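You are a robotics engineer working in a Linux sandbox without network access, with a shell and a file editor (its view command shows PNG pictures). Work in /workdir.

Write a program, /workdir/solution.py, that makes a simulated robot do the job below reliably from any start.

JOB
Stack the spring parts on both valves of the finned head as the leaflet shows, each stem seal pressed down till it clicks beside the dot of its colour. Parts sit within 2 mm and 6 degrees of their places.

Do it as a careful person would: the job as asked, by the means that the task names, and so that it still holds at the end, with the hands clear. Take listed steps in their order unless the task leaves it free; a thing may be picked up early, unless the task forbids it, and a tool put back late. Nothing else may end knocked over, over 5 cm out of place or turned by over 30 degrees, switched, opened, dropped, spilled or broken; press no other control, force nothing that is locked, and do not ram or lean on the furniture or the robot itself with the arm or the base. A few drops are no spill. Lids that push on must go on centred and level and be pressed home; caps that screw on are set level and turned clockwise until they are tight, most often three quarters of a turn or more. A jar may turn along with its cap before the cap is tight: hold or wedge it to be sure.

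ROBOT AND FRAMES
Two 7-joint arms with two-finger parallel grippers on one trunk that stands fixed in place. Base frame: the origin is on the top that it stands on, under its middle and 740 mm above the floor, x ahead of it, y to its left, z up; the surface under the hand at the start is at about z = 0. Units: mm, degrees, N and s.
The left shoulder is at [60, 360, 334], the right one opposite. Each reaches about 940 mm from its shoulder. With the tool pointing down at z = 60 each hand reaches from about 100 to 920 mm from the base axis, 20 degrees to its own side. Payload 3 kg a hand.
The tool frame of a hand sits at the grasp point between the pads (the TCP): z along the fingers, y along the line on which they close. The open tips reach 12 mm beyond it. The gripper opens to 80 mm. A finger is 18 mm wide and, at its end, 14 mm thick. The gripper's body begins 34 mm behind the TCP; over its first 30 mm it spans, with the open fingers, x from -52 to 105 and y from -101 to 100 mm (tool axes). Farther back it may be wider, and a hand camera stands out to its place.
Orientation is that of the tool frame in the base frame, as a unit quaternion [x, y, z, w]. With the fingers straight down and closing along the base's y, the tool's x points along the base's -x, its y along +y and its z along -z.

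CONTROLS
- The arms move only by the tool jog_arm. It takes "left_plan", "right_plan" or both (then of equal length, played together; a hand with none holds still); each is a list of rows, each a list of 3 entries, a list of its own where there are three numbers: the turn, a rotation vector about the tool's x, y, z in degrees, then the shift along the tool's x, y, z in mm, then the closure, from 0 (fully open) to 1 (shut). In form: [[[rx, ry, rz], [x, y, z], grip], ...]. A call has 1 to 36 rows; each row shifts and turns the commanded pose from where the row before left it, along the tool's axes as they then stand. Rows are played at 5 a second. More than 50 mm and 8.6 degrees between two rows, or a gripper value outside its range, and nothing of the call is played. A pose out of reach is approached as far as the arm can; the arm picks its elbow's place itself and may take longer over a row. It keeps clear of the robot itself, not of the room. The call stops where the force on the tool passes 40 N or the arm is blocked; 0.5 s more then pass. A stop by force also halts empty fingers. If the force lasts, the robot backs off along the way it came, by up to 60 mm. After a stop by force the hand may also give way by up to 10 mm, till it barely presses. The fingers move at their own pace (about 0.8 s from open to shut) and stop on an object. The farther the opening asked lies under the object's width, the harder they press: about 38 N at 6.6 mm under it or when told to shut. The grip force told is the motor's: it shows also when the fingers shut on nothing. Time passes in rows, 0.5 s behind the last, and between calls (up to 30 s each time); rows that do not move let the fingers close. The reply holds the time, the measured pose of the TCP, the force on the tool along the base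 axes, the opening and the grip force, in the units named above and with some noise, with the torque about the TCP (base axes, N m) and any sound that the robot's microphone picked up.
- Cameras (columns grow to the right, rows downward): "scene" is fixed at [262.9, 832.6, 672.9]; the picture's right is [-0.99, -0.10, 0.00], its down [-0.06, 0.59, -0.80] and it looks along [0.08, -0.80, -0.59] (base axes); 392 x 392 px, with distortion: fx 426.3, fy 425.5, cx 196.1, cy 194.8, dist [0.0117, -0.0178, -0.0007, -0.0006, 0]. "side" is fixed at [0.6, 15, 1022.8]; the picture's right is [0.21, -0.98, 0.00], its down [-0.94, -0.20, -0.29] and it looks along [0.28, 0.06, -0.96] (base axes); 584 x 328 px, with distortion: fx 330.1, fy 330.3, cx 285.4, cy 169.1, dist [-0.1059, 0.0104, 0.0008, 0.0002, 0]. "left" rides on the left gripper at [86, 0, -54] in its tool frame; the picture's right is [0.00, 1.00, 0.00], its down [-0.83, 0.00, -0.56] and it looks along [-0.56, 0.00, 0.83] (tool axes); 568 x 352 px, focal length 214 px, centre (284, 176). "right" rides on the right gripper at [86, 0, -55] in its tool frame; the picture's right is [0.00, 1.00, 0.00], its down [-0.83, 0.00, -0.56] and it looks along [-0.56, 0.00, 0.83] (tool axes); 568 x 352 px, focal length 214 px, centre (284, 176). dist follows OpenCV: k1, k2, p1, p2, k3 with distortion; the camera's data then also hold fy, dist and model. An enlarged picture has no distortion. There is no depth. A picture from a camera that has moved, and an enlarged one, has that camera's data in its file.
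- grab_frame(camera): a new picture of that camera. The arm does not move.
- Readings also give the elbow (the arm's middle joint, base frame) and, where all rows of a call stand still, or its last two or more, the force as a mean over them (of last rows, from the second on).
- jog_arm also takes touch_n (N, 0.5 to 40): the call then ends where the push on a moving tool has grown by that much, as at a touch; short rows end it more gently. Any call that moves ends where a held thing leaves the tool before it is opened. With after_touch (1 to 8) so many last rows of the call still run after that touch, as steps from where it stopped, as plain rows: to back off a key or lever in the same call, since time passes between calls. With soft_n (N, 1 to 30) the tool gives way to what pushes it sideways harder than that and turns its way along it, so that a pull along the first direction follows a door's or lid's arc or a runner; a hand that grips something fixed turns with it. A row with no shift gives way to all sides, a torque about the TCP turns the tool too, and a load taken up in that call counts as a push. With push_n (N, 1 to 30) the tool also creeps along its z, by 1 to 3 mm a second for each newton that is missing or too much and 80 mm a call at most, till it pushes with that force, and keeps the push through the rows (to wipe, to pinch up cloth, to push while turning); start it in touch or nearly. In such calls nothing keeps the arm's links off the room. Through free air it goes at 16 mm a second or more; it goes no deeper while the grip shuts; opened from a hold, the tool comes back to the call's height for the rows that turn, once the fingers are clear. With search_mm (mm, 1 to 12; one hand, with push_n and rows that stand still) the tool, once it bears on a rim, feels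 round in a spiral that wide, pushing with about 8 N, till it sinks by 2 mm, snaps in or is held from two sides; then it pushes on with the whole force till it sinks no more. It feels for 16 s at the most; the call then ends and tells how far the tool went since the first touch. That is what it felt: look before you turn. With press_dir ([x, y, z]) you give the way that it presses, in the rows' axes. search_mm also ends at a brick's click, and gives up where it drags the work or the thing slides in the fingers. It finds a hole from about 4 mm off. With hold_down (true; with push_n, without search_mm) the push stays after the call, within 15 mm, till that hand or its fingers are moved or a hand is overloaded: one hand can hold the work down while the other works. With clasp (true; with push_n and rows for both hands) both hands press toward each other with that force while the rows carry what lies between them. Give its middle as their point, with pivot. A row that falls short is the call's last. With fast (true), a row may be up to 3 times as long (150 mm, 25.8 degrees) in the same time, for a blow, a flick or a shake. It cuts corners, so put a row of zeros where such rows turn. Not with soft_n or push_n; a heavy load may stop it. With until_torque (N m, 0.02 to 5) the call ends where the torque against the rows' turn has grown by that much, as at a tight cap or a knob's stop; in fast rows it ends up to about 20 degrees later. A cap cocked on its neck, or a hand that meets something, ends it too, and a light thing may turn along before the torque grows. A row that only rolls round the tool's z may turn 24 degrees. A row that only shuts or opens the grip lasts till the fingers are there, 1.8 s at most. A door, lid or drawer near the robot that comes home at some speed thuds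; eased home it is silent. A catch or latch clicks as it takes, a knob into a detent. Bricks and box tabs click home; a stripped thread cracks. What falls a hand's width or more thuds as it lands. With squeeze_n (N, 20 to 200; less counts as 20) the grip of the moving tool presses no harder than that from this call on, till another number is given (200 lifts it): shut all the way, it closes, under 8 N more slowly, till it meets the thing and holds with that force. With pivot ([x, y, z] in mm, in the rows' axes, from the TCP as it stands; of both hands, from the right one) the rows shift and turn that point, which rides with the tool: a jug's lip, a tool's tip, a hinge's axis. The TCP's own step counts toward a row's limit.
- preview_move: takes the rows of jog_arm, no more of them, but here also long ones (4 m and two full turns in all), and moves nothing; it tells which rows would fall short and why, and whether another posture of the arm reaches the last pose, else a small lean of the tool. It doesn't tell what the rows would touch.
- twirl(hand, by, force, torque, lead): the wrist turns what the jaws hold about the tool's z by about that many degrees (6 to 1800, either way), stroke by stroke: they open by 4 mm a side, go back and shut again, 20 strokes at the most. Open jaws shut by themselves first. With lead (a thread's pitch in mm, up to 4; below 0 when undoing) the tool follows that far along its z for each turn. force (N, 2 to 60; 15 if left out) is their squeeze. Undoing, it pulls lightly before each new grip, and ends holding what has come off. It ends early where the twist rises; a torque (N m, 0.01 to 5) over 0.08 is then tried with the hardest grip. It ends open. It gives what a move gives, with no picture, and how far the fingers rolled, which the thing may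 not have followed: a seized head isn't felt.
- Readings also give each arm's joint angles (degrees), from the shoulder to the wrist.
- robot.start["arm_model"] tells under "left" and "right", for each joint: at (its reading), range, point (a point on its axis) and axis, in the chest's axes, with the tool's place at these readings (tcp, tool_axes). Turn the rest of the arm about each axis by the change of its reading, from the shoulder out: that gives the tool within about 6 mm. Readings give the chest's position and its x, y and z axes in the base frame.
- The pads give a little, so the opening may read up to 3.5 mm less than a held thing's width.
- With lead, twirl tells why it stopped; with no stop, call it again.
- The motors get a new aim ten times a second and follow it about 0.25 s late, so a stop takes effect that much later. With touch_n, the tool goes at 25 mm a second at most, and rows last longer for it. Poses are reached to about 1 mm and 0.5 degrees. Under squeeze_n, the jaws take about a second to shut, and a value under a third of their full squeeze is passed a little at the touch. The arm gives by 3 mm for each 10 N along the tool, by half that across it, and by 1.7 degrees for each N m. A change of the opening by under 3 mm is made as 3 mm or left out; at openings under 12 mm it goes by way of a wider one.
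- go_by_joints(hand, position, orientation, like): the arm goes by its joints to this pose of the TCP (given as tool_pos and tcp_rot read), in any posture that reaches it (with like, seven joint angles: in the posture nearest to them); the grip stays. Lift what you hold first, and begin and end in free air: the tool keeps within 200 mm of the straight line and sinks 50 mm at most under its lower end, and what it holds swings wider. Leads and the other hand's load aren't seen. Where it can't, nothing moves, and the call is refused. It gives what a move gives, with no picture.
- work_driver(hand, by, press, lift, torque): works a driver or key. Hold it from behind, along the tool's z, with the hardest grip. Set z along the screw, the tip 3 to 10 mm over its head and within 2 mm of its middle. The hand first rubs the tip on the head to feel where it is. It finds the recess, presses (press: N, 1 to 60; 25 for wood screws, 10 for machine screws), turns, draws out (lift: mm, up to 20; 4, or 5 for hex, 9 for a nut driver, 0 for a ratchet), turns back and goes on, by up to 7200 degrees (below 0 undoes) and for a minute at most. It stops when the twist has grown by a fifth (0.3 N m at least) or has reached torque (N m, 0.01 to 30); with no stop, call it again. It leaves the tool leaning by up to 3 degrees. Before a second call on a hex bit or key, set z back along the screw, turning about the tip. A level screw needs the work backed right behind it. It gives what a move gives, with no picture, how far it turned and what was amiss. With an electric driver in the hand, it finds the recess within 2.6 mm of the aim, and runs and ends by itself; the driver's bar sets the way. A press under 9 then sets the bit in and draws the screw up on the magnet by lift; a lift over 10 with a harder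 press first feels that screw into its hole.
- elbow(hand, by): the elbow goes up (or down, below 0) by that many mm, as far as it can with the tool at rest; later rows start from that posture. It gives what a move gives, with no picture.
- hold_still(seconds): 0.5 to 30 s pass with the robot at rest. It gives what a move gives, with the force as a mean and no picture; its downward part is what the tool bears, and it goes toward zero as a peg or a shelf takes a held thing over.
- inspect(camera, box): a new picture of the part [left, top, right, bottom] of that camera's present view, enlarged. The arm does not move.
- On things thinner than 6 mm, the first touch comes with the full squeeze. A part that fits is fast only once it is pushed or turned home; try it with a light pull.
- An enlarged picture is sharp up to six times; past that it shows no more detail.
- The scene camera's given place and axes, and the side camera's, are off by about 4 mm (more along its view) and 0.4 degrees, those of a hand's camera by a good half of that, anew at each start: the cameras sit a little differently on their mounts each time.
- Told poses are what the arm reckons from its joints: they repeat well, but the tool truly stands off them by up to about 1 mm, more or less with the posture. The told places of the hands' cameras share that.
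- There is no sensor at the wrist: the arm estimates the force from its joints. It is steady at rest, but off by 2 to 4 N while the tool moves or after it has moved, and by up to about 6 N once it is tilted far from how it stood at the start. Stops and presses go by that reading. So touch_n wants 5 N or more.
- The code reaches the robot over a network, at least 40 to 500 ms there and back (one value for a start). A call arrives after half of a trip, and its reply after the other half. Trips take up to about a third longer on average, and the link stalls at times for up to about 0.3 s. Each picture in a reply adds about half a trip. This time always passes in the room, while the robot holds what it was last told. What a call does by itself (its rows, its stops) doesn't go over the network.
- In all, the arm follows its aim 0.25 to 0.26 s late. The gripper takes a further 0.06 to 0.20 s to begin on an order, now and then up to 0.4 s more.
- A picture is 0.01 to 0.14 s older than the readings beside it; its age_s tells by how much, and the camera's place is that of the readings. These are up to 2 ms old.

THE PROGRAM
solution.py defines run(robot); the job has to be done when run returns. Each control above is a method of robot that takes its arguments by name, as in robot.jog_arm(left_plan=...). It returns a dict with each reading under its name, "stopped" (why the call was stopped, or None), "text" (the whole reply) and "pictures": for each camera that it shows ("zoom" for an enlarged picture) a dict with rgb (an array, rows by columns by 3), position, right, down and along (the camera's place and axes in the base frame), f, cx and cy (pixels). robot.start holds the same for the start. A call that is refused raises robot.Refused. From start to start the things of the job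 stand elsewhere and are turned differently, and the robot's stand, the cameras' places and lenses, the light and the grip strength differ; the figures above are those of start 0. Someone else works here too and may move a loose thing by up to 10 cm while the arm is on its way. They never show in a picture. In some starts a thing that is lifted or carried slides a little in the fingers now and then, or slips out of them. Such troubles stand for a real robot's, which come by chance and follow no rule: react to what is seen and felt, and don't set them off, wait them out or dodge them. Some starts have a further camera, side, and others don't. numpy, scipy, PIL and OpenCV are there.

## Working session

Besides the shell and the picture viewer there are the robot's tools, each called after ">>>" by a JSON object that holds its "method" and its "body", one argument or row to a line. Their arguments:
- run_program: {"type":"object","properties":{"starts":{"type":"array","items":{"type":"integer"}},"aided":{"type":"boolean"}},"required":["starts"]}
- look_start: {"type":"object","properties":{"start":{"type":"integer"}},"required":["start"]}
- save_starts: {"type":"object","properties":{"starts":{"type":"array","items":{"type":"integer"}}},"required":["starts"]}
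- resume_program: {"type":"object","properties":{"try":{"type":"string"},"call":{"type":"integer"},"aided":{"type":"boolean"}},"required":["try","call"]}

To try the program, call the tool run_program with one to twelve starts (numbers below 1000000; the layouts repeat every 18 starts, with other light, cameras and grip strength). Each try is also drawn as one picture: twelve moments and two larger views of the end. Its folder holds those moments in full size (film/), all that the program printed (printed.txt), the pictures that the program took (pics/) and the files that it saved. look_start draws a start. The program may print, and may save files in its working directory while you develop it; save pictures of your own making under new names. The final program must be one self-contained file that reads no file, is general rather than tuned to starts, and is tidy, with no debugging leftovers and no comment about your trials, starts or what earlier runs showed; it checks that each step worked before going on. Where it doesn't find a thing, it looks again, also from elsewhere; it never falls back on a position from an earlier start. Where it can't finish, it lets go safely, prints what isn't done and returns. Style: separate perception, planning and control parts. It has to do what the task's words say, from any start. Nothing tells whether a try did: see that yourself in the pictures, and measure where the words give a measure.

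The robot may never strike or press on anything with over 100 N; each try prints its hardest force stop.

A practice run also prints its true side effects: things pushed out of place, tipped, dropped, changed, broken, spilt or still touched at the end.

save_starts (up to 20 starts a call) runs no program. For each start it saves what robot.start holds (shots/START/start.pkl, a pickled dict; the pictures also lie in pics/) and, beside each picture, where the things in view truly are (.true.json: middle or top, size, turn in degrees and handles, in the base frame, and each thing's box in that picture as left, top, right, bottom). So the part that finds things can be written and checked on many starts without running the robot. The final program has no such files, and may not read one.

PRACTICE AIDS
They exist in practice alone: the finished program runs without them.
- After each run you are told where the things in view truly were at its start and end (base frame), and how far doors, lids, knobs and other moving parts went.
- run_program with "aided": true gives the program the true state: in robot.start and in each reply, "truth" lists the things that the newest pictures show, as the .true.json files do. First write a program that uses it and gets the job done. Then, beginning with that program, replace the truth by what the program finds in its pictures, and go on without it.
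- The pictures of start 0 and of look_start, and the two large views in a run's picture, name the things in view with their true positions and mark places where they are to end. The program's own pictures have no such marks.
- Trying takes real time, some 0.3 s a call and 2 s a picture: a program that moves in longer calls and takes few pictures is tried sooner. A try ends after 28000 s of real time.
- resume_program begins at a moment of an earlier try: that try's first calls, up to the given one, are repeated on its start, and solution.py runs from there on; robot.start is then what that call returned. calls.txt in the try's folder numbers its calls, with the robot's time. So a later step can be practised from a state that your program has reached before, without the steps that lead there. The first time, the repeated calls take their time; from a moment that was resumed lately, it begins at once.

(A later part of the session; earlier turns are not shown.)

```bash
cd /workdir && cat src/d_plan.py src/e_arm.py
```

```text
# ======================================================================================
# Planning
# ======================================================================================

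DOWN = np.diag([-1.0, 1.0, -1.0])               # fingers down, camera toward the robot
YAWS = np.arange(-30, 211, 15)                  # of the right hand; the left one's are mirrored
PALM = 34.0                                     # how far behind the TCP the hand's body begins
ASIDE = (0, 6, -6, 12, -12, 17, -17)            # how far off the pads' middle a part may be held
MOST_PITCH = 28                                 # of a hand that sets a part down


def slab(half_length, half_width, corner, levels):
    """Points in a slab with round corners."""
    points = grid(spread(-half_length, half_length, 10), spread(-half_width, half_width, 10), levels)
    inner = vec(half_length, half_width, np.inf) - corner
    beyond = points - np.clip(points, -inner, inner)
    return points - unit(beyond) * np.maximum(np.linalg.norm(beyond, axis=1, keepdims=True) - corner, 0)


MAST_POINTS = np.concatenate([grid(spread(0, 82, 12), spread(-24, 24, 12), spread(0, 102, 15))]
                             + [circle(42 if z < 70 else 24, z * Z, 16)[0] for z in spread(0, 600, 15)])
FENCE_POINTS = grid([680], spread(-600, 600, 20), spread(0, 500, 20))       # the table's far edge
HEAD_POINTS = np.concatenate([slab(75, 60, 22, [-50, -39, -27, -15]), slab(81, 16, 0, [-42, -30, -18]),
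                              slab(58, 39, 14, [-8, 0])]
                             + [circle(3.5, valve + z * Z, 6)[0] for valve in VALVES.values()
                                for z in spread(0, STEM_TOP, 8)])
LEAFLET_POINTS = np.array([t * LEAFLET_TOP + y * Y for t in spread(0, 1, 0.04)
                           for y in spread(-LEAFLET_WIDTH / 2 - 8, LEAFLET_WIDTH / 2 + 8, 12)])


@dataclass(eq=False)
class Part:
    kind: Kind
    pose: Pose

    @property
    def points(self):
        return self.pose @ self.kind.shape.hull

    def carried(self, frame):
        return Part(self.kind, frame @ self.pose)


class Scene:
    """What is known of the things on the table. Stacked parts are kept in the head's frame."""

    def __init__(self):
        self.leaflet = self.head = None
        self.trays = {}                         # the pose of each
        self.loose, self.stacked = [], []
        self.handled = {}                       # for each kind that was reached for, where such a part was last
        self.tried = []                         # the tool's poses in the grasps of this step

    def of_kind(self, kind):
        """The loose parts of this kind, the nearest to the head first."""
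        return sorted((part for part in self.loose if part.kind is kind),
                      key=lambda part: norm(part.pose.p - self.head.p))

    def parts(self, but=None):
        return [part for part in self.loose if part is not but] + [part.carried(self.head) for part in self.stacked]

    def screens(self, but=None):
        return [(part.kind.shape, part.pose) for part in self.parts(but)] + [(HEAD, self.head)] * bool(self.head)

    def obstacles(self, but=None):
        """Points on all things but the trays."""
        fixed = [(Pose(), MAST_POINTS), (Pose(), FENCE_POINTS), (self.head, HEAD_POINTS), (self.leaflet, LEAFLET_POINTS)]
        return np.concatenate([pose @ points for pose, points in fixed if pose]
                              + [part.points for part in self.parts(but)])

    def tray_points(self):
        return np.concatenate([np.zeros((0, 3))] + [pose @ tray.points() for tray, pose in self.trays.items()])

    def ground(self, points):
        """The height of the table or the tray's floor under each point."""
        height = np.zeros(len(points))
        for tray, pose in self.trays.items():
            height[np.all(np.abs((pose.inv() @ points)[:, :2]) < tray.HALF, 1)] = tray.FLOOR
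        return height

    def on_valve(self, colour, height):
        return self.head @ (VALVES[colour] + height * Z)

    def twin(self, part):
        """The known part that is in this part's place, or None."""
        known = self.loose + [other.carried(self.head) for other in self.stacked if other.kind is part.kind]
        return next((other for other in known if norm(other.pose.p - part.pose.p) < 0.6 * other.kind.shape.radius), None)

    def is_home(self, part, colour):
        off = part.pose.p - self.on_valve(colour, part.kind.place)
        return norm(off[:2]) < 1.8 and abs(off[2]) < part.kind.slack and part.pose.lean < 5.5


def tool_pose(point, yaw, pitch=0.0):
    """With a positive pitch, the camera's side of the hand is the higher one."""
    return Pose(point, turn(Z * yaw) @ DOWN @ turn(Y * pitch))


def at_height(pose, z):
    return pose.shifted(Z * (z - pose.p[2]))


def tilt_of(tool):
    """The rotation vector that takes the fingers from straight down to where they point."""
    return rotvec(swing(-Z, tool.axis))


def yaw_of(tool, side):
    """The tool's yaw, in the range that this side's wrist turns through."""
    closing = turn(-tilt_of(tool)) @ tool.R[:, 1]
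    return wrapped(bearing(closing) - 90 - 90 * side) + 90 * side


def hand_shape(opening, held=None):
    boxes = HAND_BODY + finger_boxes(opening)
    if held:
        boxes.append(tuple(zip(held.points.min(0), held.points.max(0))))
    return Boxes(boxes)


def hang(shape, tool):
    """How far the shape reaches down under the TCP."""
    return -float((shape.corners @ tool.R[2]).min())


def clearance(shape, tools, obstacles, enough=25.0):
    """The least gap between the obstacles and the shape at any of these poses."""
    low, high = shape.corners.min(0) - enough, shape.corners.max(0) + enough
    least = enough
    for tool in tools:
        points = tool.inv() @ obstacles
        least = shape.distance(points[np.all((points > low) & (points < high), 1)]).min(initial=least)
    return least


def path(start, stops, side, step, turn_step=8.0):
    """Poses in small steps through the stops, turning the way that the wrist allows."""
    poses = []
    for a, b in zip([start] + stops, stops):
        yaws = vec(yaw_of(a, side), yaw_of(b, side))
        tilts = np.array([tilt_of(a), tilt_of(b)])
        angle = abs(yaws[1] - yaws[0]) + norm(tilts[1] - tilts[0])
        count = int(np.ceil(max(norm(b.p - a.p) / step, angle / turn_step) - 1e-6))
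        for t in np.arange(1, count + 1) / max(count, 1):
            mix = vec(1 - t, t)
            poses.append(tool_pose(mix @ (a.p, b.p), mix @ yaws).turned(mix @ tilts))
    return poses


def ways(start, goal, side, shape, obstacles):
    """Clear ways from start to goal, the simplest first: up, across over all loose things, and down.

    Beside the other arm's shoulder there is no room to rise or to turn, so some ways rise and sink
    on a slant, and some turn the hand over the middle of the table.
    """
    margin = min(8.0, clearance(shape, [start], obstacles) - 2.0, max(clearance(shape, [goal], obstacles) - 2.0, 0.0))
    over = DECK_Z + STEM_TOP + 10 + max(hang(shape, start), hang(shape, goal))
    slants = [(0, 80) if pose.p[2] < over - 15 else (0,) for pose in (start, goal)]
    for middle, leave, arrive in product((None, over + 60, 340), *slants):
        up, down = (at_height(pose.shifted(X * slant), max(pose.p[2], over))
                    for pose, slant in ((start, leave), (goal, arrive)))
        turning = [Pose((280, 0, middle), pose.R) for pose in (start, goal) if middle]
        stops = [up, *turning, down, goal]
        if clearance(shape, path(start, stops, side, 15, 6), obstacles, 12) >= margin:
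            yield stops


def place_costs(scene, side):
    """For each yaw, how far the camera is from the side of the head that has the dots."""
    best = bearing(scene.head.R[:, 1])
    return {side * yaw: abs(wrapped(side * yaw - best)) for yaw in YAWS}


def slant(held):
    """How far the held part is turned from upright in a hand that points down."""
    return 180 - held.pose.lean


def bite(held):
    """The length of the part's wall that lies between the pads."""
    wall = held.pose @ np.outer(np.arange(*held.kind.shape.wall, 0.25), Z)
    deepest = TIP - 3 * held.pose.axis[0] ** 2
    return 0.25 * np.sum((np.abs(wall[:, 0]) < PAD - 0.5) & (wall[:, 2] < deepest) & (wall[:, 2] > -7))


def finger_reach(held):
    """How far up the held part, from its middle, the fingers reach."""
    axis = held.pose.axis
    return PAD * abs(axis[0]) + TIP * max(axis[2], 0) - held.pose.p @ axis


def is_askew(held):
    """Whether the pads meet the part anywhere but on its wall. Such a hold only serves to move it aside."""
    return abs(held.pose.axis[1]) > 0.1


def half_width(held):
    return held.points[:, 1].max() if is_askew(held) else held.kind.shape.radius


def has_bite(held):
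    return held.pose.p[2] < 9 if is_askew(held) else bite(held) >= held.kind.bite


def is_stackable(held):
    return slant(held) < 17 and not is_askew(held)


def is_passable(held):
    """Whether the other hand can take the part from this one the right way up."""
    lying = abs(slant(held) - 90) < 13 and held.pose.axis[0] < 0 and not held.kind.shape.is_flat
    return (lying or slant(held) > 160) and finger_reach(held) < held.kind.share + 0.3 and not is_askew(held)


def resting_slant(held):
    """How the held part can be left on the table: upright (0), else lying (90) or upside down (180)."""
    shape = held.kind.shape
    if slant(held) < MOST_PITCH + 0.75 * bearing((shape.height / 2, shape.radius)):
        return 0
    return 90 if slant(held) < 135 and not shape.is_flat else 180


def detour(held):
    """The cost of what has to be done before a part that is held like this can be stacked."""
    if is_askew(held):
        return 2800
    if is_stackable(held):
        return 20 * slant(held)
    if is_passable(held):
        return 1100 + 20 * min(abs(slant(held) - 90), 180 - slant(held))
    return 2200 if resting_slant(held) else 700 + 10 * slant(held)


@dataclass
class Grasp:
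    tool: Pose
    opening: float
    held: Part                                  # in the tool's frame

    @property
    def lead_in(self):
        """The stops from where the camera has a last look at the part."""
        near = self.tool.shifted(-15 * self.tool.axis)
        return [near.shifted(Z * 30), near, self.tool]


def grip_attitudes(pose, side):
    """Orientations of the tool; where a small roll will do, with the pads on opposite sides of the part's wall."""
    for yaw in side * YAWS:
        level = tool_pose(pose.p, yaw).R
        askew = level[:, 1] @ pose.axis
        if abs(askew) < 0.14 + 0.2 * pose.axis[2] ** 2:
            level = swing(level[:, 1], unit(level[:, 1] - askew * pose.axis)) @ level
        for pitch in (0, 8, -8, 16, -16, 24, -24, 32, 44):
            yield level @ turn(Y * pitch)


def holds(kind, attitude):
    """The ways to hold a part that is turned like this in the hand, each with a cost."""
    if kind.shape.reversible and attitude[2, 2] + 0.25 * np.sign(attitude[0, 2]) > 0:
        attitude = attitude * (1, -1, -1)
    centred = Part(kind, Pose(R=attitude))
    if is_askew(centred):
        yield from ((detour(centred) + 20 * z, centred.carried(Pose(Z * z))) for z in (0, 7))
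        return
    for back in (0, 2, -2, 4, -4, 7):
        held = centred.carried(Pose(Z * (kind.hold * abs(attitude[2, 2]) + back)))
        to_share = held.pose.axis * (finger_reach(held) - kind.share)
        for cost, shift in [(1, to_share)] * (slant(held) > 75) + [(40 * abs(x), X * x) for x in ASIDE]:
            shifted = held.carried(Pose(shift))
            if has_bite(shifted):
                yield detour(shifted) + 60 * abs(back) + cost, shifted


def grasp_of(scene, part, R, held, travel):
    """The grasp with the tool turned like R and the part held like that, or as deep as the ground allows."""
    opening = 2 * (half_width(held) + travel)
    corners = Pose(part.pose.p - R @ held.pose.p, R) @ hand_shape(opening).corners
    held = held.carried(Pose(Z * max((scene.ground(corners) - 0.5 - corners[:, 2]).max() / -R[2, 2], 0)))
    return Grasp(Pose(part.pose.p - R @ held.pose.p, R), opening, held)


def crowding(grasp, groups):
    """A cost for how near the hand comes to each group of obstacles; infinite if it would touch one."""
    far, near, last = grasp.lead_in
    least_half = 0 if is_askew(grasp.held) else grasp.held.kind.shape.radius + 1.5
    shutting, hand = Boxes(finger_boxes(grasp.opening, grasp.opening / 2 - least_half)), hand_shape(grasp.opening)
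    gaps = np.full(len(groups), 12.0)
    for shape, tool, grace in [(shutting, last, 1)] + [(hand, tool, 0) for tool in (last, near, near.shifted(Z * 15), far)]:
        gaps = np.minimum(gaps, [clearance(shape, [tool], points, 12) + grace for points in groups])
        if gaps.min() < 0.3:
            return np.inf
    return np.sum(300 / (gaps + 0.5))


def grasps(scene, part, side):
    """Grasps of the part where it lies, the best first. Those that have failed cost more."""
    groups = [points[np.linalg.norm((points - part.pose.p)[:, :2], axis=1) < 130 + points[:, 2]]
              for points in (scene.obstacles(but=part), scene.tray_points())]
    costs = place_costs(scene, side)
    options = []
    for number, R in enumerate(grip_attitudes(part.pose, side)):
        tool = Pose(part.pose.p, R)
        failures = sum(norm(old.p - tool.p) < 25 and abs(old.R[:, 1] @ R[:, 1]) > 0.95 for old in scene.tried)
        effort = abs(yaw_of(tool, side) - min(costs, key=costs.get)) + 5 * norm(tilt_of(tool)) + 400 * failures
        options += [(effort + cost + tight, number, R, held, travel) for cost, held in holds(part.kind, R.T @ part.pose.R)
                    for travel, tight in ((6, 0), (3, 120), (2, 300))]
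    best = {}
    for cost, number, R, held, travel in sorted(options, key=lambda option: option[0]):
        least = best[number][0] if number in best else np.inf
        if cost + 50 < least and len(best) < 40:
            grasp = grasp_of(scene, part, R, held, travel)
            cost += crowding(grasp, groups) if has_bite(grasp.held) else np.inf
            if cost < least:
                best[number] = cost, grasp
    return [grasp for _, grasp in sorted(best.values(), key=lambda option: option[0])]


def holding_like(held, point, attitude, axis):
    """The tool pose near that attitude that has the held part's middle at the point, and along the axis."""
    R = swing(attitude @ held.pose.axis, axis) @ attitude
    return Pose(point - R @ held.pose.p, R)


def holding_at(held, point, yaw):
    return holding_like(held, point, tool_pose(point, yaw).R, Z)


def hover_height(kind):
    return STEM_TOP + 12 + kind.shape.height / 2


def release_height(held):
    """How deep over the deck the hand can take the part: the palm has to stay over the stem."""
    return max(held.kind.release, STEM_TOP + 2 - PALM - held.pose.p[2])


def place_yaws(scene, held, colour, side):
    """Yaws at which the hand can take the held part down the valve, the best first."""
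    shape = hand_shape(2 * held.kind.shape.radius + 6)
    obstacles = scene.obstacles()
    beside = np.linalg.norm((obstacles - scene.on_valve(colour, 0))[:, :2], axis=1) > 17
    heights = spread(release_height(held), hover_height(held.kind), 15)
    options = []
    for yaw, cost in place_costs(scene, side).items():
        tools = [holding_at(held, scene.on_valve(colour, height), yaw) for height in heights]
        raised = obstacles[beside & (obstacles[:, 2] > DECK_Z + 1)]
        gap = clearance(shape, tools, raised, 8)
        if gap > 1.5:
            options.append((cost + 12 * (8 - gap), yaw))
    return [yaw for _, yaw in sorted(options)]


def resting_places(scene, held, side):
    """Tool poses that have the held part on a free patch of the table, the best first."""
    obstacles = np.concatenate([scene.obstacles(), scene.tray_points()])
    spots = grid(spread(200, 440, 20), spread(-400, 400, 20), [0])
    needed = np.where(obstacles[:, 2] < 22, 45, 115)
    room = np.array([(np.linalg.norm((obstacles - spot)[:, :2], axis=1) - needed).min() for spot in spots])
    costs = np.linalg.norm(spots - (320, 100 * side, 0), axis=1) - 12 * np.minimum(room, 15)
    pitch = np.sign(held.pose.axis[0]) * np.clip(slant(held) - resting_slant(held), -MOST_PITCH, MOST_PITCH)
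    shape = hand_shape(2 * half_width(held) + 8)
    points = np.concatenate([shape.corners, held.points])
    for spot, yaw in product(spots[np.argsort(costs)[:40:4]], (0, 180 * side)):
        tool = tool_pose(spot, yaw, pitch)
        tool = tool.shifted(-Z * (tool @ points)[:, 2].min())
        if clearance(shape, [tool, tool.shifted(Z * 25)], obstacles) > 6:
            yield tool


def meetings(held, side):
    """Poses of this hand and of the other one at which the other can take the held part upright."""
    lying = slant(held) < 135
    lean, yaws = (45, {1: 90, -1: 90}) if lying else (90, {1: -25, -1: 65})
    for point in (vec(340, 0, 260), vec(320, 0, 300), vec(380, 0, 380)):
        give, take = (tool_pose(point, s * yaws[s]).turned(X * s * lean) for s in (side, -side))
        yield holding_like(held, point, give.R, -take.axis), take.shifted(-take.axis * held.kind.take)


def survey_poses():
    """Where the hand looks over the table from: first all of it, then its parts from nearer."""
    return [tool_pose((290, 0, 360), 0, 14)] + [tool_pose((x, y, 320), 0, 14) for x, y in
                                                ((300, 170), (300, -170), (380, 0), (250, 0))]


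def close_up_poses(scene, spot, side, camera):
    """Poses over the spot, each with the direction that the camera then has from it; first those with a clear line."""
    obstacles = scene.obstacles() - spot
    options = []
    for aside, yaw in product((0, 75, -75), (180, 135, 90, 45, 0, -30, 210)):
        pose = tool_pose((spot[0], spot[1], max(135, spot[2] + 90)), side * yaw) @ Pose(Y * aside)
        line = unit(pose @ camera - spot)
        ahead = obstacles[obstacles @ line > 25]
        options.append((np.any(np.linalg.norm(np.cross(ahead, line), axis=1) < 9), pose, line))
    return [option[1:] for option in sorted(options, key=lambda option: option[0])]


def calibration_poses(scene, side):
    """Groups of poses over the head. One of each group shows it from another side or height."""
    def group(height, yaws):
        return [tool_pose(scene.head.p + (x, 0, height), side * yaw) for yaw in yaws for x in (0, 35, -35)]
    first, middle, last = (0, 20, 40, 60), (100, 80, 120), (175, 155, 195, 135)
    return [group(260, first), group(260, last), group(105, last), group(105, middle), group(105, first)]

# ======================================================================================
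# Control
# ======================================================================================

class Mishap(Exception):
    """Something didn't go as planned; a new look may mend it."""


class Arm:
    """One arm with its gripper and its camera."""

    GIVE = 0.3                                  # mm for each N along the tool

    def __init__(self, robot, name):
        self.robot, self.name = robot, name
        self.side = 1 if name == "right" else -1
        self.heard = ""                         # the sounds since this was last cleared
        self.read(robot.start)
        self.aim = self.pose                    # the pose that it was last told
        self.opening = FULL_OPENING             # the opening that it was last told
        first = View(robot.start["pictures"][name])
        self.mount = self.pose.inv() @ first.told
        self.cast = colour_cast(first, self.pose, self.width)
        self.correction = None                  # of the camera's told pose, once it is calibrated
        self.held = None                        # the part in the fingers, in the tool's frame

    def read(self, reply):
        self.pose = Pose(reply[f"{self.name}_tool_pos"], Rotation.from_quat(reply[f"{self.name}_tcp_rot"]).as_matrix())
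        self.width, self.squeeze = reply[f"{self.name}_grip_width"], reply[f"{self.name}_gripper_force"]
        self.heard += str(reply.get("heard") or "")

    @property
    def shape(self):
        return hand_shape(self.width, self.held)

    def plan(self, poses):
        steps = [a.inv() @ b for a, b in zip([self.aim] + poses, poses)]
        closure = 1 - self.opening / FULL_OPENING
        return {f"{self.name}_plan": [[rotvec(step.R).tolist(), step.p.tolist(), closure] for step in steps]}

    def play(self, poses, **options):
        """Play the poses, up to a stop. Gives the last reply."""
        poses = poses or [self.aim]
        for first in range(0, len(poses), 36):
            chunk = poses[first:first + 36]
            reply = self.robot.jog_arm(**self.plan(chunk), **options)
            self.read(reply)
            self.aim = self.pose if reply["stopped"] else chunk[-1]
            if reply["stopped"]:
                break
        if self.held and not self.grips(self.held):
            lost, self.held = self.held, None
            raise Mishap(f"the {lost.kind.name} slipped out of the fingers")
        return reply

    def grips(self, held):
        """Whether the fingers' opening and force are those of holding a part like this."""
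        fits = self.width > 3 if is_askew(held) else -4.5 < self.width - 2 * held.kind.shape.radius < 1.5
        return fits and self.squeeze > 1.5

    def move(self, *stops, **options):
        """Go through the stops. Tells whether it got there."""
        reply = self.play(path(self.aim, list(stops), self.side, 25 if self.held else 45), **options)
        off = norm(self.pose.p - stops[-1].p)
        if off > 3 and not reply["stopped"]:
            self.settle()
        return off < 8 and not reply["stopped"]

    def go(self, *stops, **options):
        if not self.move(*stops, **options):
            raise Mishap(f"the {self.name} hand was stopped on its way")

    def way_to(self, goal, obstacles, then=(), opening=None):
        """A clear way to the goal that the arm can follow, and go on from through further stops."""
        shape = hand_shape(opening, self.held) if opening else self.shape
        for way in ways(self.aim, goal, self.side, shape, obstacles):
            poses = path(self.aim, way + list(then), self.side, 70, 25) or [self.aim]
            verdict = self.robot.preview_move(**self.plan(poses[::-1][::len(poses) // 37 + 1][::-1]))["text"]
            if "every row is in reach" in verdict:
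                return way
            if "no clear posture" in verdict:
                break
        return None

    def follow(self, way):
        """Follow a way; where it goes down among the things, by feel."""
        high = [stop.p[2] > DECK_Z + STEM_TOP + 10 for stop in way]
        last = max(np.flatnonzero(high), default=-1)
        if last >= 0:
            self.go(*way[:last + 1])
        if way[last + 1:]:
            self.go(*way[last + 1:], touch_n=9)

    def travel(self, goal, obstacles, then=(), opening=None):
        """Go to the goal and come to rest there, if there is a way. Tells whether there was."""
        way = self.way_to(goal, obstacles, then, opening)
        if way:
            self.opening = opening or self.opening
            self.follow(way)
            self.settle()
        return bool(way)

    def settle(self):
        """Let the arm come to rest. Further moves count from where it truly is."""
        self.read(self.robot.hold_still(seconds=0.6))
        self.aim = self.pose

    def push(self, force, seconds, **options):
        """Push straight down with that force."""
        reply = self.play([self.aim] * int(5 * seconds), push_n=force, press_dir=(-self.aim.R[2]).tolist(), **options)
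        self.aim = self.pose.shifted(-Z * self.GIVE * max(reply[f"{self.name}_contact_force"][2], 0))
        return reply

    def set_jaws(self, opening):
        self.opening = min(opening, FULL_OPENING)
        self.play([self.aim] * 2)

    def grip(self, part, square=True):
        """Shut the fingers on the part, but only a little if it gives. They centre it, and square it if it is nearly so."""
        pose, before = self.pose.inv() @ part.pose, self.opening
        axis = unit(pose.axis * (1, 0, 1)) if square else pose.axis
        held = Part(part.kind, Pose(pose.p * (1, 0, 1), swing(pose.axis, axis) @ pose.R))
        for opening in [2 * part.kind.shape.radius - 2.5] * (part.kind.soft and square) + [0]:
            self.set_jaws(opening)
            self.settle()
            if self.squeeze < 10:
                break
        if not self.grips(held):
            self.set_jaws(before)
            raise Mishap(f"the fingers missed the {part.kind.name}")
        self.held = held

    def feel_way(self, *stops):
        """Go gently through the stops; a touch just short of the last one will do."""
        self.move(*stops, touch_n=8)
        if norm(self.pose.p - stops[-1].p) > 3:
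            raise Mishap(f"the {self.name} hand met something")

    def let_go(self):
        held, self.held = self.held, None
        self.set_jaws(max(self.width, 2 * half_width(held)) + 8)

    def view(self, picture, screens):
        hand = [(Boxes(finger_boxes(self.width)), self.pose)]
        return View(picture, self.correction or Pose(), self.cast, hand + screens)

    def look(self):
        return self.view(self.robot.grab_frame(camera=self.name)["pictures"][self.name], [])

    def zoom(self, point, radius, screens):
        """An enlarged view of what lies within the radius of the point, or None if it is out of sight."""
        whole = self.robot.start["pictures"][self.name]
        size = vec(*np.shape(whole["rgb"])[1::-1])
        q = (self.pose @ self.mount).inv() @ point
        middle = vec(whole["cx"], whole["cy"]) + whole["f"] * q[:2] / max(q[2], 1.0)
        if np.any(middle < 0) or np.any(middle > size):
            return None
        half = size / 2 * np.clip(2 * radius * whole["f"] * norm(q) / q[2] ** 2 / size[1], 1 / 6, 1)
        middle = np.clip(middle, half, size - half)
        reply = self.robot.inspect(camera=self.name, box=[*(middle - half), *(middle + half)])
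        return self.view(reply["pictures"]["zoom"], screens)
```

```bash
cd /workdir && cat src/f_job.py src/z_dev.py
```

```text
class Lookout:
    """Aims the cameras and keeps the scene up to date."""

    def __init__(self, scene):
        self.scene = scene

    def sight_head(self, arm, guess, reach):
        """A view of the head's deck, and the head's pose if it is within reach of the guess."""
        screens = [(part.kind.shape, guess @ part.pose) for part in self.scene.stacked]
        if arm.held:
            screens.append((arm.held.kind.shape, arm.pose @ arm.held.pose))
        view = arm.zoom(guess.p, 58 + reach / 2, screens)
        if arm.correction:
            return view, view and fit_head(view, at_height(guess, DECK_Z), reach, 0.3)
        return view, view and fit_head(view, guess, reach, 3.0)

    def track_head(self, arm, reach=8):
        view, head = self.sight_head(arm, self.scene.head, reach)
        if not head:
            raise Mishap("the head isn't where it was")
        self.scene.head = head
        return view, head

    def sight(self, arm, kind, guesses, reach, doubt, screens, least=0.45):
        """The pose of a part of this kind near the guesses, or None."""
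        places = np.array([guess.p for guess in guesses])
        view = arm.zoom(places.mean(0), kind.shape.extent + reach + norm(np.ptp(places, axis=0)) / 2, screens)
        return view and recognised(kind, locate(kind.shape, guesses, view, reach, doubt), [view], least)

    def sight_again(self, arm, part):
        """The pose of a loose part, if it is still about where it was."""
        pose = self.sight(arm, part.kind, spun(part.kind.shape, part.pose), 8, leeway((20, 20, 0.3), 1),
                          self.scene.screens(but=part), 0.35)
        return pose and Pose(pose.p, part.pose.R)

    def sight_offered(self, arm, giver):
        """The pose of the part that the other hand holds out, or None."""
        part = giver.held.carried(giver.pose)
        return self.sight(arm, part.kind, spun(part.kind.shape, part.pose), 6, leeway(1.5, 3),
                          [(Boxes(finger_boxes(giver.width)), giver.pose)], 0.3)

    def sight_on_valve(self, arm, kind, colour):
        """The pose of a part of this kind on the valve, in its place or somewhat higher, or None."""
        guesses = [pose for rise in (0, 6, 12)
                   for pose in spun(kind.shape, Pose(self.scene.on_valve(colour, kind.place + rise)))]
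        return self.sight(arm, kind, guesses, 4, leeway((0.2, 0.2, 4), 3), self.scene.screens())

    def track_held(self, arm):
        """Note where the held part is now. Tells whether it has slid or tilted in the fingers."""
        kind, before = arm.held.kind, arm.pose @ arm.held.pose
        guesses = [guess for tilt in (0, -8, 8, -16, 16)
                   for guess in spun(kind.shape, before.turned(arm.pose.R[:, 1] * tilt))]
        view = arm.zoom(before.p, kind.shape.extent + 6, self.scene.screens())
        fit = locate(kind.shape, guesses, view, 8, leeway((0.6, 0.5, 4), (1, 5, 1), arm.pose.R))
        moved = norm(fit.pose.p - before.p) > 1.5 or angle_between(fit.pose.axis, before.axis) > 2.5
        if fit.score < max(0.4, agreement(kind.shape, before, view) + 0.05 * moved):
            return False
        arm.held = Part(kind, arm.pose.inv() @ Pose(fit.pose.p, fit.pose.R if moved else before.R))
        return moved

    def aim(self, arm, pose):
        """Take the hand to a pose to look from. Tells whether there was room and a way."""
        obstacles = self.scene.obstacles()
        return clearance(arm.shape, [pose], obstacles) > 15 and arm.travel(pose, obstacles)

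    def find_head(self, arm, view):
        heads = (self.sight_head(arm, guess, 12)[1] for guess in head_guesses(view, self.scene.leaflet)[:4])
        return next(filter(None, heads), None)

    def spots(self, view, kind, by_detail=False):
        return likely_spots(view, kind, self.scene.head, self.scene.leaflet, self.scene.parts(), by_detail)

    def stray_spots(self, view, kind):
        """Where a part of this kind may be that has left its peg, the likeliest first."""
        valves = [self.scene.on_valve(colour, kind.place + 6) for colour in VALVES]
        return [self.scene.handled[kind], *self.spots(view, kind)[:3], *valves, *self.spots(view, kind, True)[:3]]

    def find_stock(self, arm, view, kind, count):
        """Look for parts of this kind that stand on their pegs, till the scene has count of them."""
        scene = self.scene
        for spot in self.spots(view, kind)[:7]:
            free = all(norm((part.pose.p - spot)[:2]) > part.kind.shape.radius for part in scene.loose)
            if free and spot[2] < DECK_Z and len(scene.of_kind(kind)) < count:
                pose = self.sight(arm, kind, spun(kind.shape, Pose(spot)), 12, leeway((20, 20, 0.3), 1), scene.screens())
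                if pose:
                    scene.loose.append(Part(kind, at_height(settled(kind.shape, pose), kind.stock_z)))

    def find_trays(self, arm):
        scene = self.scene
        for tray in TRAYS:
            for guess in tray_guesses(tray, scene.loose)[:1] + [scene.trays.get(tray)] * (tray in scene.trays):
                view = arm.zoom(guess.p, 115, scene.screens())
                fit = view and locate(tray, [guess], view, 5, leeway((5, 5, 0.01), 0.01))
                if fit and fit.score > 0.25:
                    scene.trays[tray] = fit.pose
                    break

    def examine(self, arm, kind, spot):
        """Look for a part of this kind near the spot, however it lies, from near and from two sides."""
        scene, views, lines = self.scene, [], []
        for pose, line in close_up_poses(scene, spot, arm.side, arm.mount.p):
            if len(views) < 2 and all(angle_between(line, other) > 35 for other in lines) and self.aim(arm, pose):
                views.append(arm.zoom(spot, kind.shape.extent + 22, scene.screens()))
                lines.append(line)
        for _ in range(3 if len(views) == 2 else 0):
            fit = pin_down(kind.shape, spot, views)
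            twin = scene.twin(Part(kind, fit.pose))
            if not twin:
                if recognised(kind, fit, views, 0.4):
                    scene.loose.append(Part(kind, settled(kind.shape, fit.pose)))
                return
            for view in views:
                view.blot_out(twin.points)

    def survey(self, arm, wanted):
        """Find the leaflet, the head and the wanted parts: a list of kinds, the next one first."""
        scene, leaflet, head, examined = self.scene, None, None, []

        def missing(kind):
            return len(scene.of_kind(kind)) < wanted.count(kind)

        for pose in survey_poses():
            if not self.aim(arm, pose):
                continue
            view = arm.look()
            leaflet = leaflet or find_leaflet(view)
            scene.leaflet = leaflet or scene.leaflet
            head = head or scene.leaflet and self.find_head(arm, view)
            if not head:
                continue
            scene.head = head
            if not wanted:
                return
            for kind in sorted(set(wanted) - set(scene.handled), key=lambda kind: -kind.shape.extent):
                self.find_stock(arm, view, kind, wanted.count(kind))
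            self.find_trays(arm)
            kind = wanted[0]
            if kind in scene.handled and not arm.held:
                for spot in self.stray_spots(view, kind):
                    if missing(kind) and all(norm(spot - other) > 12 for other in examined):
                        examined.append(spot)
                        self.examine(arm, kind, spot)
            if arm.held or not missing(kind):
                return
        if not head or not scene.of_kind(wanted[0]):
            raise Mishap(f"the {wanted[0].name if head else 'head'} can't be found")

    def calibrate(self, arm):
        """Learn where the camera truly sits, by looking at the head from several sides."""
        sightings = []
        for group in calibration_poses(self.scene, arm.side):
            if any(self.aim(arm, pose) for pose in group):
                sightings.append(self.track_head(arm, 12))
        if len(sightings) < 4:
            raise Mishap("the head can't be seen from enough sides")
        correction, misfit = calibrate(sightings)
        if misfit > 0.45:
            raise Mishap("the head moved while it was looked at")
        arm.correction = correction


class Job:
    """The leaflet's steps, one part at a time, each with the arm that reaches across to it."""

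    MOVES, MISHAPS = 40, 7                      # the most that one step may take

    def __init__(self, robot):
        self.robot = robot
        self.arms = [Arm(robot, name) for name in ("left", "right")]
        self.arm = self.arms[0]                 # the working one; the other is parked
        self.scene = Scene()
        self.lookout = Lookout(self.scene)
        self.todo = list(STEPS)
        self.surveyed = self.clicked = False

    @property
    def other(self):
        return self.arms[self.arm is self.arms[0]]

    def do(self):
        for arm in self.arms:
            arm.move(at_height(arm.aim, 420))
        self.park(self.other)
        while self.todo:
            self.do_step(*self.todo[0])
            self.todo.pop(0)

    def do_step(self, kind, colour):
        """Make one move after another till a part of this kind is seen in its place on that valve."""
        self.scene.tried, self.clicked, mishaps = [], False, 0
        for _ in range(self.MOVES):
            try:
                self.advance(kind, colour)
            except (Mishap, self.robot.Refused) as mishap:
                print(f"Looking again: {mishap}")
                self.surveyed, mishaps = False, mishaps + 1
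            if self.tick_off(kind, colour):
                return
            if mishaps > self.MISHAPS:
                break
        raise Mishap(f"the {kind.name} can't be brought home")

    def advance(self, kind, colour):
        held = self.arm.held
        if not all(arm.correction for arm in self.arms):
            self.calibrate()
        elif not self.surveyed:
            self.survey()
        elif not held:
            self.fetch(kind)
        elif is_stackable(held):
            self.stack(colour)
        elif not (is_passable(held) and self.hand_over()):
            self.set_down()

    def tick_off(self, kind, colour):
        """Tells whether a part of this kind is home on that valve, and notes it as stacked."""
        scene = self.scene
        for part in scene.of_kind(kind):
            if scene.is_home(part, colour) and (self.clicked or kind not in SEALS.values()):
                scene.loose.remove(part)
                scene.stacked.append(part.carried(scene.head.inv()))
                return True
        return False

    def withdraw(self):
        """Take the working hand up and away from the things."""
        arm = self.arm
        if arm.aim.p[2] < DECK_Z + 100:
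            arm.move(arm.aim.shifted(Z * 55))
        if not arm.travel(survey_poses()[0], self.scene.obstacles()):
            arm.move(at_height(arm.aim, 340))

    def park(self, arm):
        arm.move(tool_pose((480, -400 * arm.side, 500), 0))

    def change_arms(self):
        self.withdraw()
        self.park(self.arm)
        self.arm = self.other

    def calibrate(self):
        if self.arm.correction:
            self.change_arms()
        self.withdraw()
        self.lookout.survey(self.arm, [])
        self.lookout.calibrate(self.arm)

    def survey(self):
        self.withdraw()
        self.lookout.survey(self.arm, [kind for kind, _ in self.todo[bool(self.arm.held):]])
        self.surveyed = True

    def approach(self, kind):
        """Bring a hand over a part of this kind. Gives the part and the grasp."""
        scene = self.scene
        for part in scene.of_kind(kind):
            for arm in sorted(self.arms, key=lambda arm: -arm.side * part.pose.p[1] - 100 * (arm is self.arm)):
                if arm is not self.arm and grasps(scene, part, arm.side):
                    self.change_arms()
                    self.survey()
                for grasp in grasps(scene, part, arm.side) if arm is self.arm else []:
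                    if arm.travel(grasp.lead_in[0], scene.obstacles(), grasp.lead_in[1:], grasp.opening):
                        return part, grasp
        scene.loose = []
        raise Mishap(f"no hand can get at the {kind.name}")

    def fetch(self, kind):
        part, grasp = self.approach(kind)
        arm, scene = self.arm, self.scene
        pose = self.lookout.sight_again(arm, part)
        scene.handled[kind] = part.pose.p
        scene.loose = [other for other in scene.loose if pose and other is not part]
        if not pose:
            raise Mishap(f"the {kind.name} isn't where it was")
        stops = [stop.shifted(pose.p - part.pose.p) for stop in grasp.lead_in[1:]]
        scene.tried.append(stops[-1])
        arm.feel_way(*stops)
        arm.grip(grasp.held.carried(stops[-1]), not is_askew(grasp.held))
        arm.go(arm.aim.shifted(Z * 55))

    def set_down(self):
        """Leave the held part on the table, where it can be taken in a better way."""
        arm, scene = self.arm, self.scene
        for tool in resting_places(scene, arm.held, arm.side):
            if arm.travel(tool.shifted(Z * 25), scene.obstacles(), [tool]):
                arm.move(tool.shifted(-Z), touch_n=7)
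                scene.handled[arm.held.kind] = arm.pose @ arm.held.pose.p
                arm.let_go()
                self.surveyed = False
                return
        raise Mishap(f"there is no room to set the {arm.held.kind.name} down")

    def meet(self, giver, taker):
        """Hold the part out before the other hand. Tells whether both got there."""
        obstacles, opening = self.scene.obstacles(), 2 * giver.held.kind.shape.radius + 12
        for give, take in meetings(giver.held, giver.side):
            if giver.travel(give, obstacles) and taker.travel(take.shifted(-50 * take.axis), obstacles, [take], opening):
                return True
        return False

    def hand_over(self):
        """Let the other hand take the held part the right way up. Tells whether it could."""
        giver, taker, kind = self.arm, self.other, self.arm.held.kind
        try:
            pose = self.meet(giver, taker) and self.lookout.sight_offered(taker, giver)
            if pose:
                take = Pose(pose.p - kind.take * taker.aim.axis, taker.aim.R)
                taker.feel_way(take.shifted(-25 * take.axis), take)
                taker.grip(Part(kind, pose))
                giver.let_go()
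                self.arm = taker
            return bool(pose)
        finally:
            idle = self.other
            idle.move(idle.aim.shifted(-70 * idle.aim.axis))
            self.park(idle)

    def carry(self, colour):
        """Bring the held part over the valve. Gives the tool's yaw there."""
        arm, scene, kind = self.arm, self.scene, self.arm.held.kind
        for yaw in place_yaws(scene, arm.held, colour, arm.side):
            over, home = (holding_at(arm.held, scene.on_valve(colour, height), yaw)
                          for height in (hover_height(kind), release_height(arm.held)))
            if arm.travel(over, scene.obstacles(), [home]):
                return yaw
        raise Mishap(f"there is no way to the valve for the {kind.name}")

    def lower(self, holding):
        """Take the held part down the valve by feel. holding(height) is the tool's pose on the way."""
        arm, kind = self.arm, self.arm.held.kind
        arm.go(holding(hover_height(kind)), holding(kind.entry + 4), touch_n=7)
        arm.settle()
        arm.go(holding(kind.entry + 3))
        goal = holding(release_height(arm.held))
        for _ in range(2):
            if arm.move(goal, touch_n=14) or arm.pose.p[2] < goal.p[2] + kind.drop:
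                return
        if kind not in SEALS.values():
            arm.push(8, 1, search_mm=2)
            if arm.pose.p[2] > goal.p[2] + kind.drop:
                raise Mishap(f"the {kind.name} doesn't go on")

    def click(self, colour):
        """Press the held seal till it clicks. That takes a firm grip, and one high on the seal."""
        arm, kind = self.arm, self.arm.held.kind
        for force in (25, 30, 30):
            if "snap" in arm.heard:
                break
            if arm.opening or force > 25:
                seal = Part(kind, Pose(self.scene.on_valve(colour, kind.place + 3)))
                arm.let_go()
                arm.go(at_height(arm.aim, seal.pose.p[2] + kind.hold), touch_n=8)
                arm.grip(seal)
            arm.push(force, 2.4)
        self.clicked = "snap" in arm.heard
        if not self.clicked:
            raise Mishap(f"the {kind.name} didn't click")

    def stack(self, colour):
        arm, scene, kind = self.arm, self.scene, self.arm.held.kind
        yaw = self.carry(colour)
        self.lookout.track_head(arm)
        if self.lookout.track_held(arm):
            return
        scene.handled[kind] = scene.on_valve(colour, kind.place)
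        arm.heard = ""
        self.lower(lambda height: holding_at(arm.held, scene.on_valve(colour, height), yaw))
        if kind in SEALS.values():
            self.click(colour)
        arm.let_go()
        arm.go(at_height(arm.aim, DECK_Z + 100))
        arm.settle()
        self.lookout.track_head(arm)
        pose = self.lookout.sight_on_valve(arm, kind, colour)
        if not pose or not scene.is_home(Part(kind, pose), colour):
            raise Mishap(f"the {kind.name} isn't seen in its place")
        scene.loose.append(Part(kind, pose))

    def finish(self):
        """Leave nothing in the fingers, and take the hand away."""
        for move in [self.withdraw, self.set_down] * bool(self.arm.held) + [self.withdraw]:
            with suppress(Mishap, self.robot.Refused):
                move()


def run(robot):
    job = Job(robot)
    try:
        job.do()
    except (Mishap, robot.Refused) as trouble:
        print(f"Giving up: {trouble}. Not done:",
              ", ".join(f"{kind.name} by the {colour} dot" for kind, colour in job.todo))
    job.finish()


# ---------------- development wrapper (not part of the final program) ----------------
import pickle as _pk, traceback as _tb, time as _tm
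np.set_printoptions(suppress=True,precision=2,linewidth=200)
_T=[]
def _p(*a): _T.append(' '.join(str(x) for x in a))
class _Log:
    def __init__(s,robot):
        s.robot=robot; s.start=robot.start; s.Refused=robot.Refused; s.items=[]; s.tag=''; s.npic=0; s.prev=0; s.bad=0
    def __getattr__(s,n):
        f=getattr(s.robot,n)
        def g(**k):
            r=f(**k)
            d={a:b for a,b in r.items() if a!='pictures'}
            d['pics']={c:{a:b for a,b in p.items() if a!='rgb'} for c,p in r['pictures'].items()}
            s.items.append((n,k,d,s.tag))
            if n=='preview_move': s.prev+=1; s.bad+='every row is in reach' not in r['text']
            elif s.prev: 
                if s.bad: _p('    previews',s.prev,'failed',s.bad)
                s.prev=s.bad=0
            if n=='jog_arm':
                h='left' if 'left_plan' in k else 'right'
                o={a:b for a,b in k.items() if not a.endswith('plan') and a!='press_dir'}
                if r['stopped'] or 'push_n' in o or r.get('heard') or o.get('touch_n')==14:
                    _p('    #%d'%len(s.items),h,o,r[h+'_tool_pos'],'F',r[h+'_contact_force'],'w',r[h+'_grip_width'],r[h+'_gripper_force'],r.get('heard') or '',(r['stopped'] or '').split('): ')[-1][:60])
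            return r
        return g
_LOG=[None]
def _n(): return '#%d'%len(_LOG[0].items)
def _wrap(cls,name,before=None,after=None):
    f=getattr(cls,name)
    def g(*a,**k):
        if before: before(*a,**k)
        r=f(*a,**k)
        if after: after(r,*a,**k)
        return r
    setattr(cls,name,g)
_recognised=recognised
_FITS=[]
def recognised(kind,f,views,least):
    r=_recognised(kind,f,views,least); view=views[-1]
    _FITS.append((len(_LOG[0].items),kind.name,f.pose.p,f.pose.R,view.camera.p,view.camera.R))
    _p('  ',_n(),'fit' if len(views)==1 else 'PIN',kind.name,'OK' if r else 'no','s %.2f t %.2f'%(f.score,max(tint_of(kind,f.pose,v) for v in views)),f.pose.p,'lean %.1f'%f.pose.lean,'px %.1f'%view.scale(f.pose.p))
    return r
_locate=locate; _last=[None]
def locate(*a,**k):
    f=_last[0]=_locate(*a,**k)
    if isinstance(a[0],Tray): _p('  ',_n(),'tray s %.2f'%f.score,f.pose.p,'%.1f'%bearing(f.pose.R[:,0]),'d',f.pose.p-a[1][0].p)
    return f
_fit_head=fit_head
def fit_head(view,guess,*a,**k):
    r=_fit_head(view,guess,*a,**k); f=_last[0]
    _FITS.append((len(_LOG[0].items),'head',f.pose.p,f.pose.R,view.camera.p,view.camera.R))
    _p('  ',_n(),'head','OK' if r else 'no','s %.2f'%f.score,f.pose.p,'%.2f'%bearing(f.pose.R[:,0]),'px %.1f'%view.scale(f.pose.p))
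    return r
_calibrate=calibrate
def calibrate(s):
    c,m=_calibrate(s); _p('   calibration',c.p,rotvec(c.R),'%.2f'%m); return c,m
def _init(s,*a): Exception.__init__(s,*a); _p('!! MISHAP',_n(),*a)
Mishap.__init__=_init
_wrap(Job,'do_step',lambda s,k,c:_p('STEP',k.name,c,_n(),'t',[i[2]['time'] for i in _LOG[0].items if 'time' in i[2]][-1:]))
_wrap(Lookout,'survey',lambda s,a,w:_p(' survey',a.name,_n()))
_wrap(Lookout,'examine',lambda s,a,k,sp:_p(' examine',k.name,sp,_n()))
def _h(h): return 'inhand %s slant %.0f bite %.1f'%(h.pose.p,slant(h),bite(h))+' ASKEW'*bool(is_askew(h))
_wrap(Job,'approach',None,lambda r,s,k:_p(' grasp',_n(),s.arm.name,r[1].tool.p,'yaw %.0f'%yaw_of(r[1].tool,s.arm.side),'tilt %.0f'%(180-r[1].tool.lean),'open %.0f'%(r[1].opening-2*k.shape.radius),_h(r[1].held)))
_wrap(Job,'hand_over',lambda s:_p(' HANDOVER',_n(),_h(s.arm.held)),lambda r,s:_p(' handed',_n(),_h(s.arm.held)))
_wrap(Job,'set_down',lambda s:_p(' SETDOWN',_n(),_h(s.arm.held)),lambda r,s:_p(' set',_n(),s.arm.pose.p,'tilt %.0f'%(180-s.arm.pose.lean)))
_wrap(Arm,'grip',None,lambda r,s,*k:_p('    shut',_n(),s.width,s.squeeze))
_wrap(Job,'carry',None,lambda r,s,*k:_p(' carry yaw',r,'w',s.arm.width,'inhand',s.arm.held.pose.p))
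_wrap(Lookout,'track_held',None,lambda r,s,a:_p('   ',_n(),'held s %.2f'%_last[0].score,(a.pose.inv()@_last[0].pose).p,'tilt',rotvec(swing(-Z,(a.pose.inv()@_last[0].pose).axis))[:2],'kept',a.held.pose.p))
_INJECT=__INJECT__; _WHICH='__WHICH__'; STEPS=STEPS[__STEPS__]
_rng=[None]
_follow=Arm.follow; _carry=Job.carry; _incarry=[False]
def _carry2(s,c):
    _incarry[0]=True
    try: return _carry(s,c)
    finally: _incarry[0]=False
Job.carry=_carry2
def _follow2(arm,way):
    rng=_rng[0]
    if _incarry[0] and arm.held and any(w in arm.held.kind.name for w in _WHICH.split(',')) and rng.random()<_INJECT*0.3**_drops.get(_step[0],0):
        _drops[_step[0]]=_drops.get(_step[0],0)+1
        poses=path(arm.aim,way,arm.side,25)[:36]
        k=int(rng.integers(1,5)) if rng.random()<.6 else int(rng.integers(1,max(len(poses),2)))
        k=min(k,len(poses)-1)
        pl=arm.plan(poses[:k+4]); rows=list(pl.values())[0]; arm.opening=2*arm.held.kind.shape.radius+12
        for r in rows[k:]: r[2]=1-arm.opening/80
        arm.read(arm.robot.jog_arm(**pl)); arm.aim=arm.pose; _p(' INJECTED DROP',_n(),k,len(poses),poses[k].p)
        arm.play([arm.aim])
    _follow(arm,way)
Arm.follow=_follow2
_drops={}; _step=[None]
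_wrap(Job,'do_step',lambda s,k,c:_step.__setitem__(0,(k.name,c)))
_run=run
def run(robot):
    _LOG[0]=L=_Log(robot); t0=_tm.time(); _rng[0]=np.random.default_rng(int(robot.start['pictures']['right']['rgb'].sum())%100000)
    try: _run(L)
    except Exception: _p(_tb.format_exc()); print('CRASH',_tb.format_exc()[-600:])
    finally:
        _p('END real %.0f s cpu %.0f s'%(_tm.time()-t0,_tm.process_time()),_n())
        open('trace.txt','w').write('\n'.join(_T)+'\n'); _pk.dump(L.items,open('log.pkl','wb')); _pk.dump(_FITS,open('fits.pkl','wb'))
```

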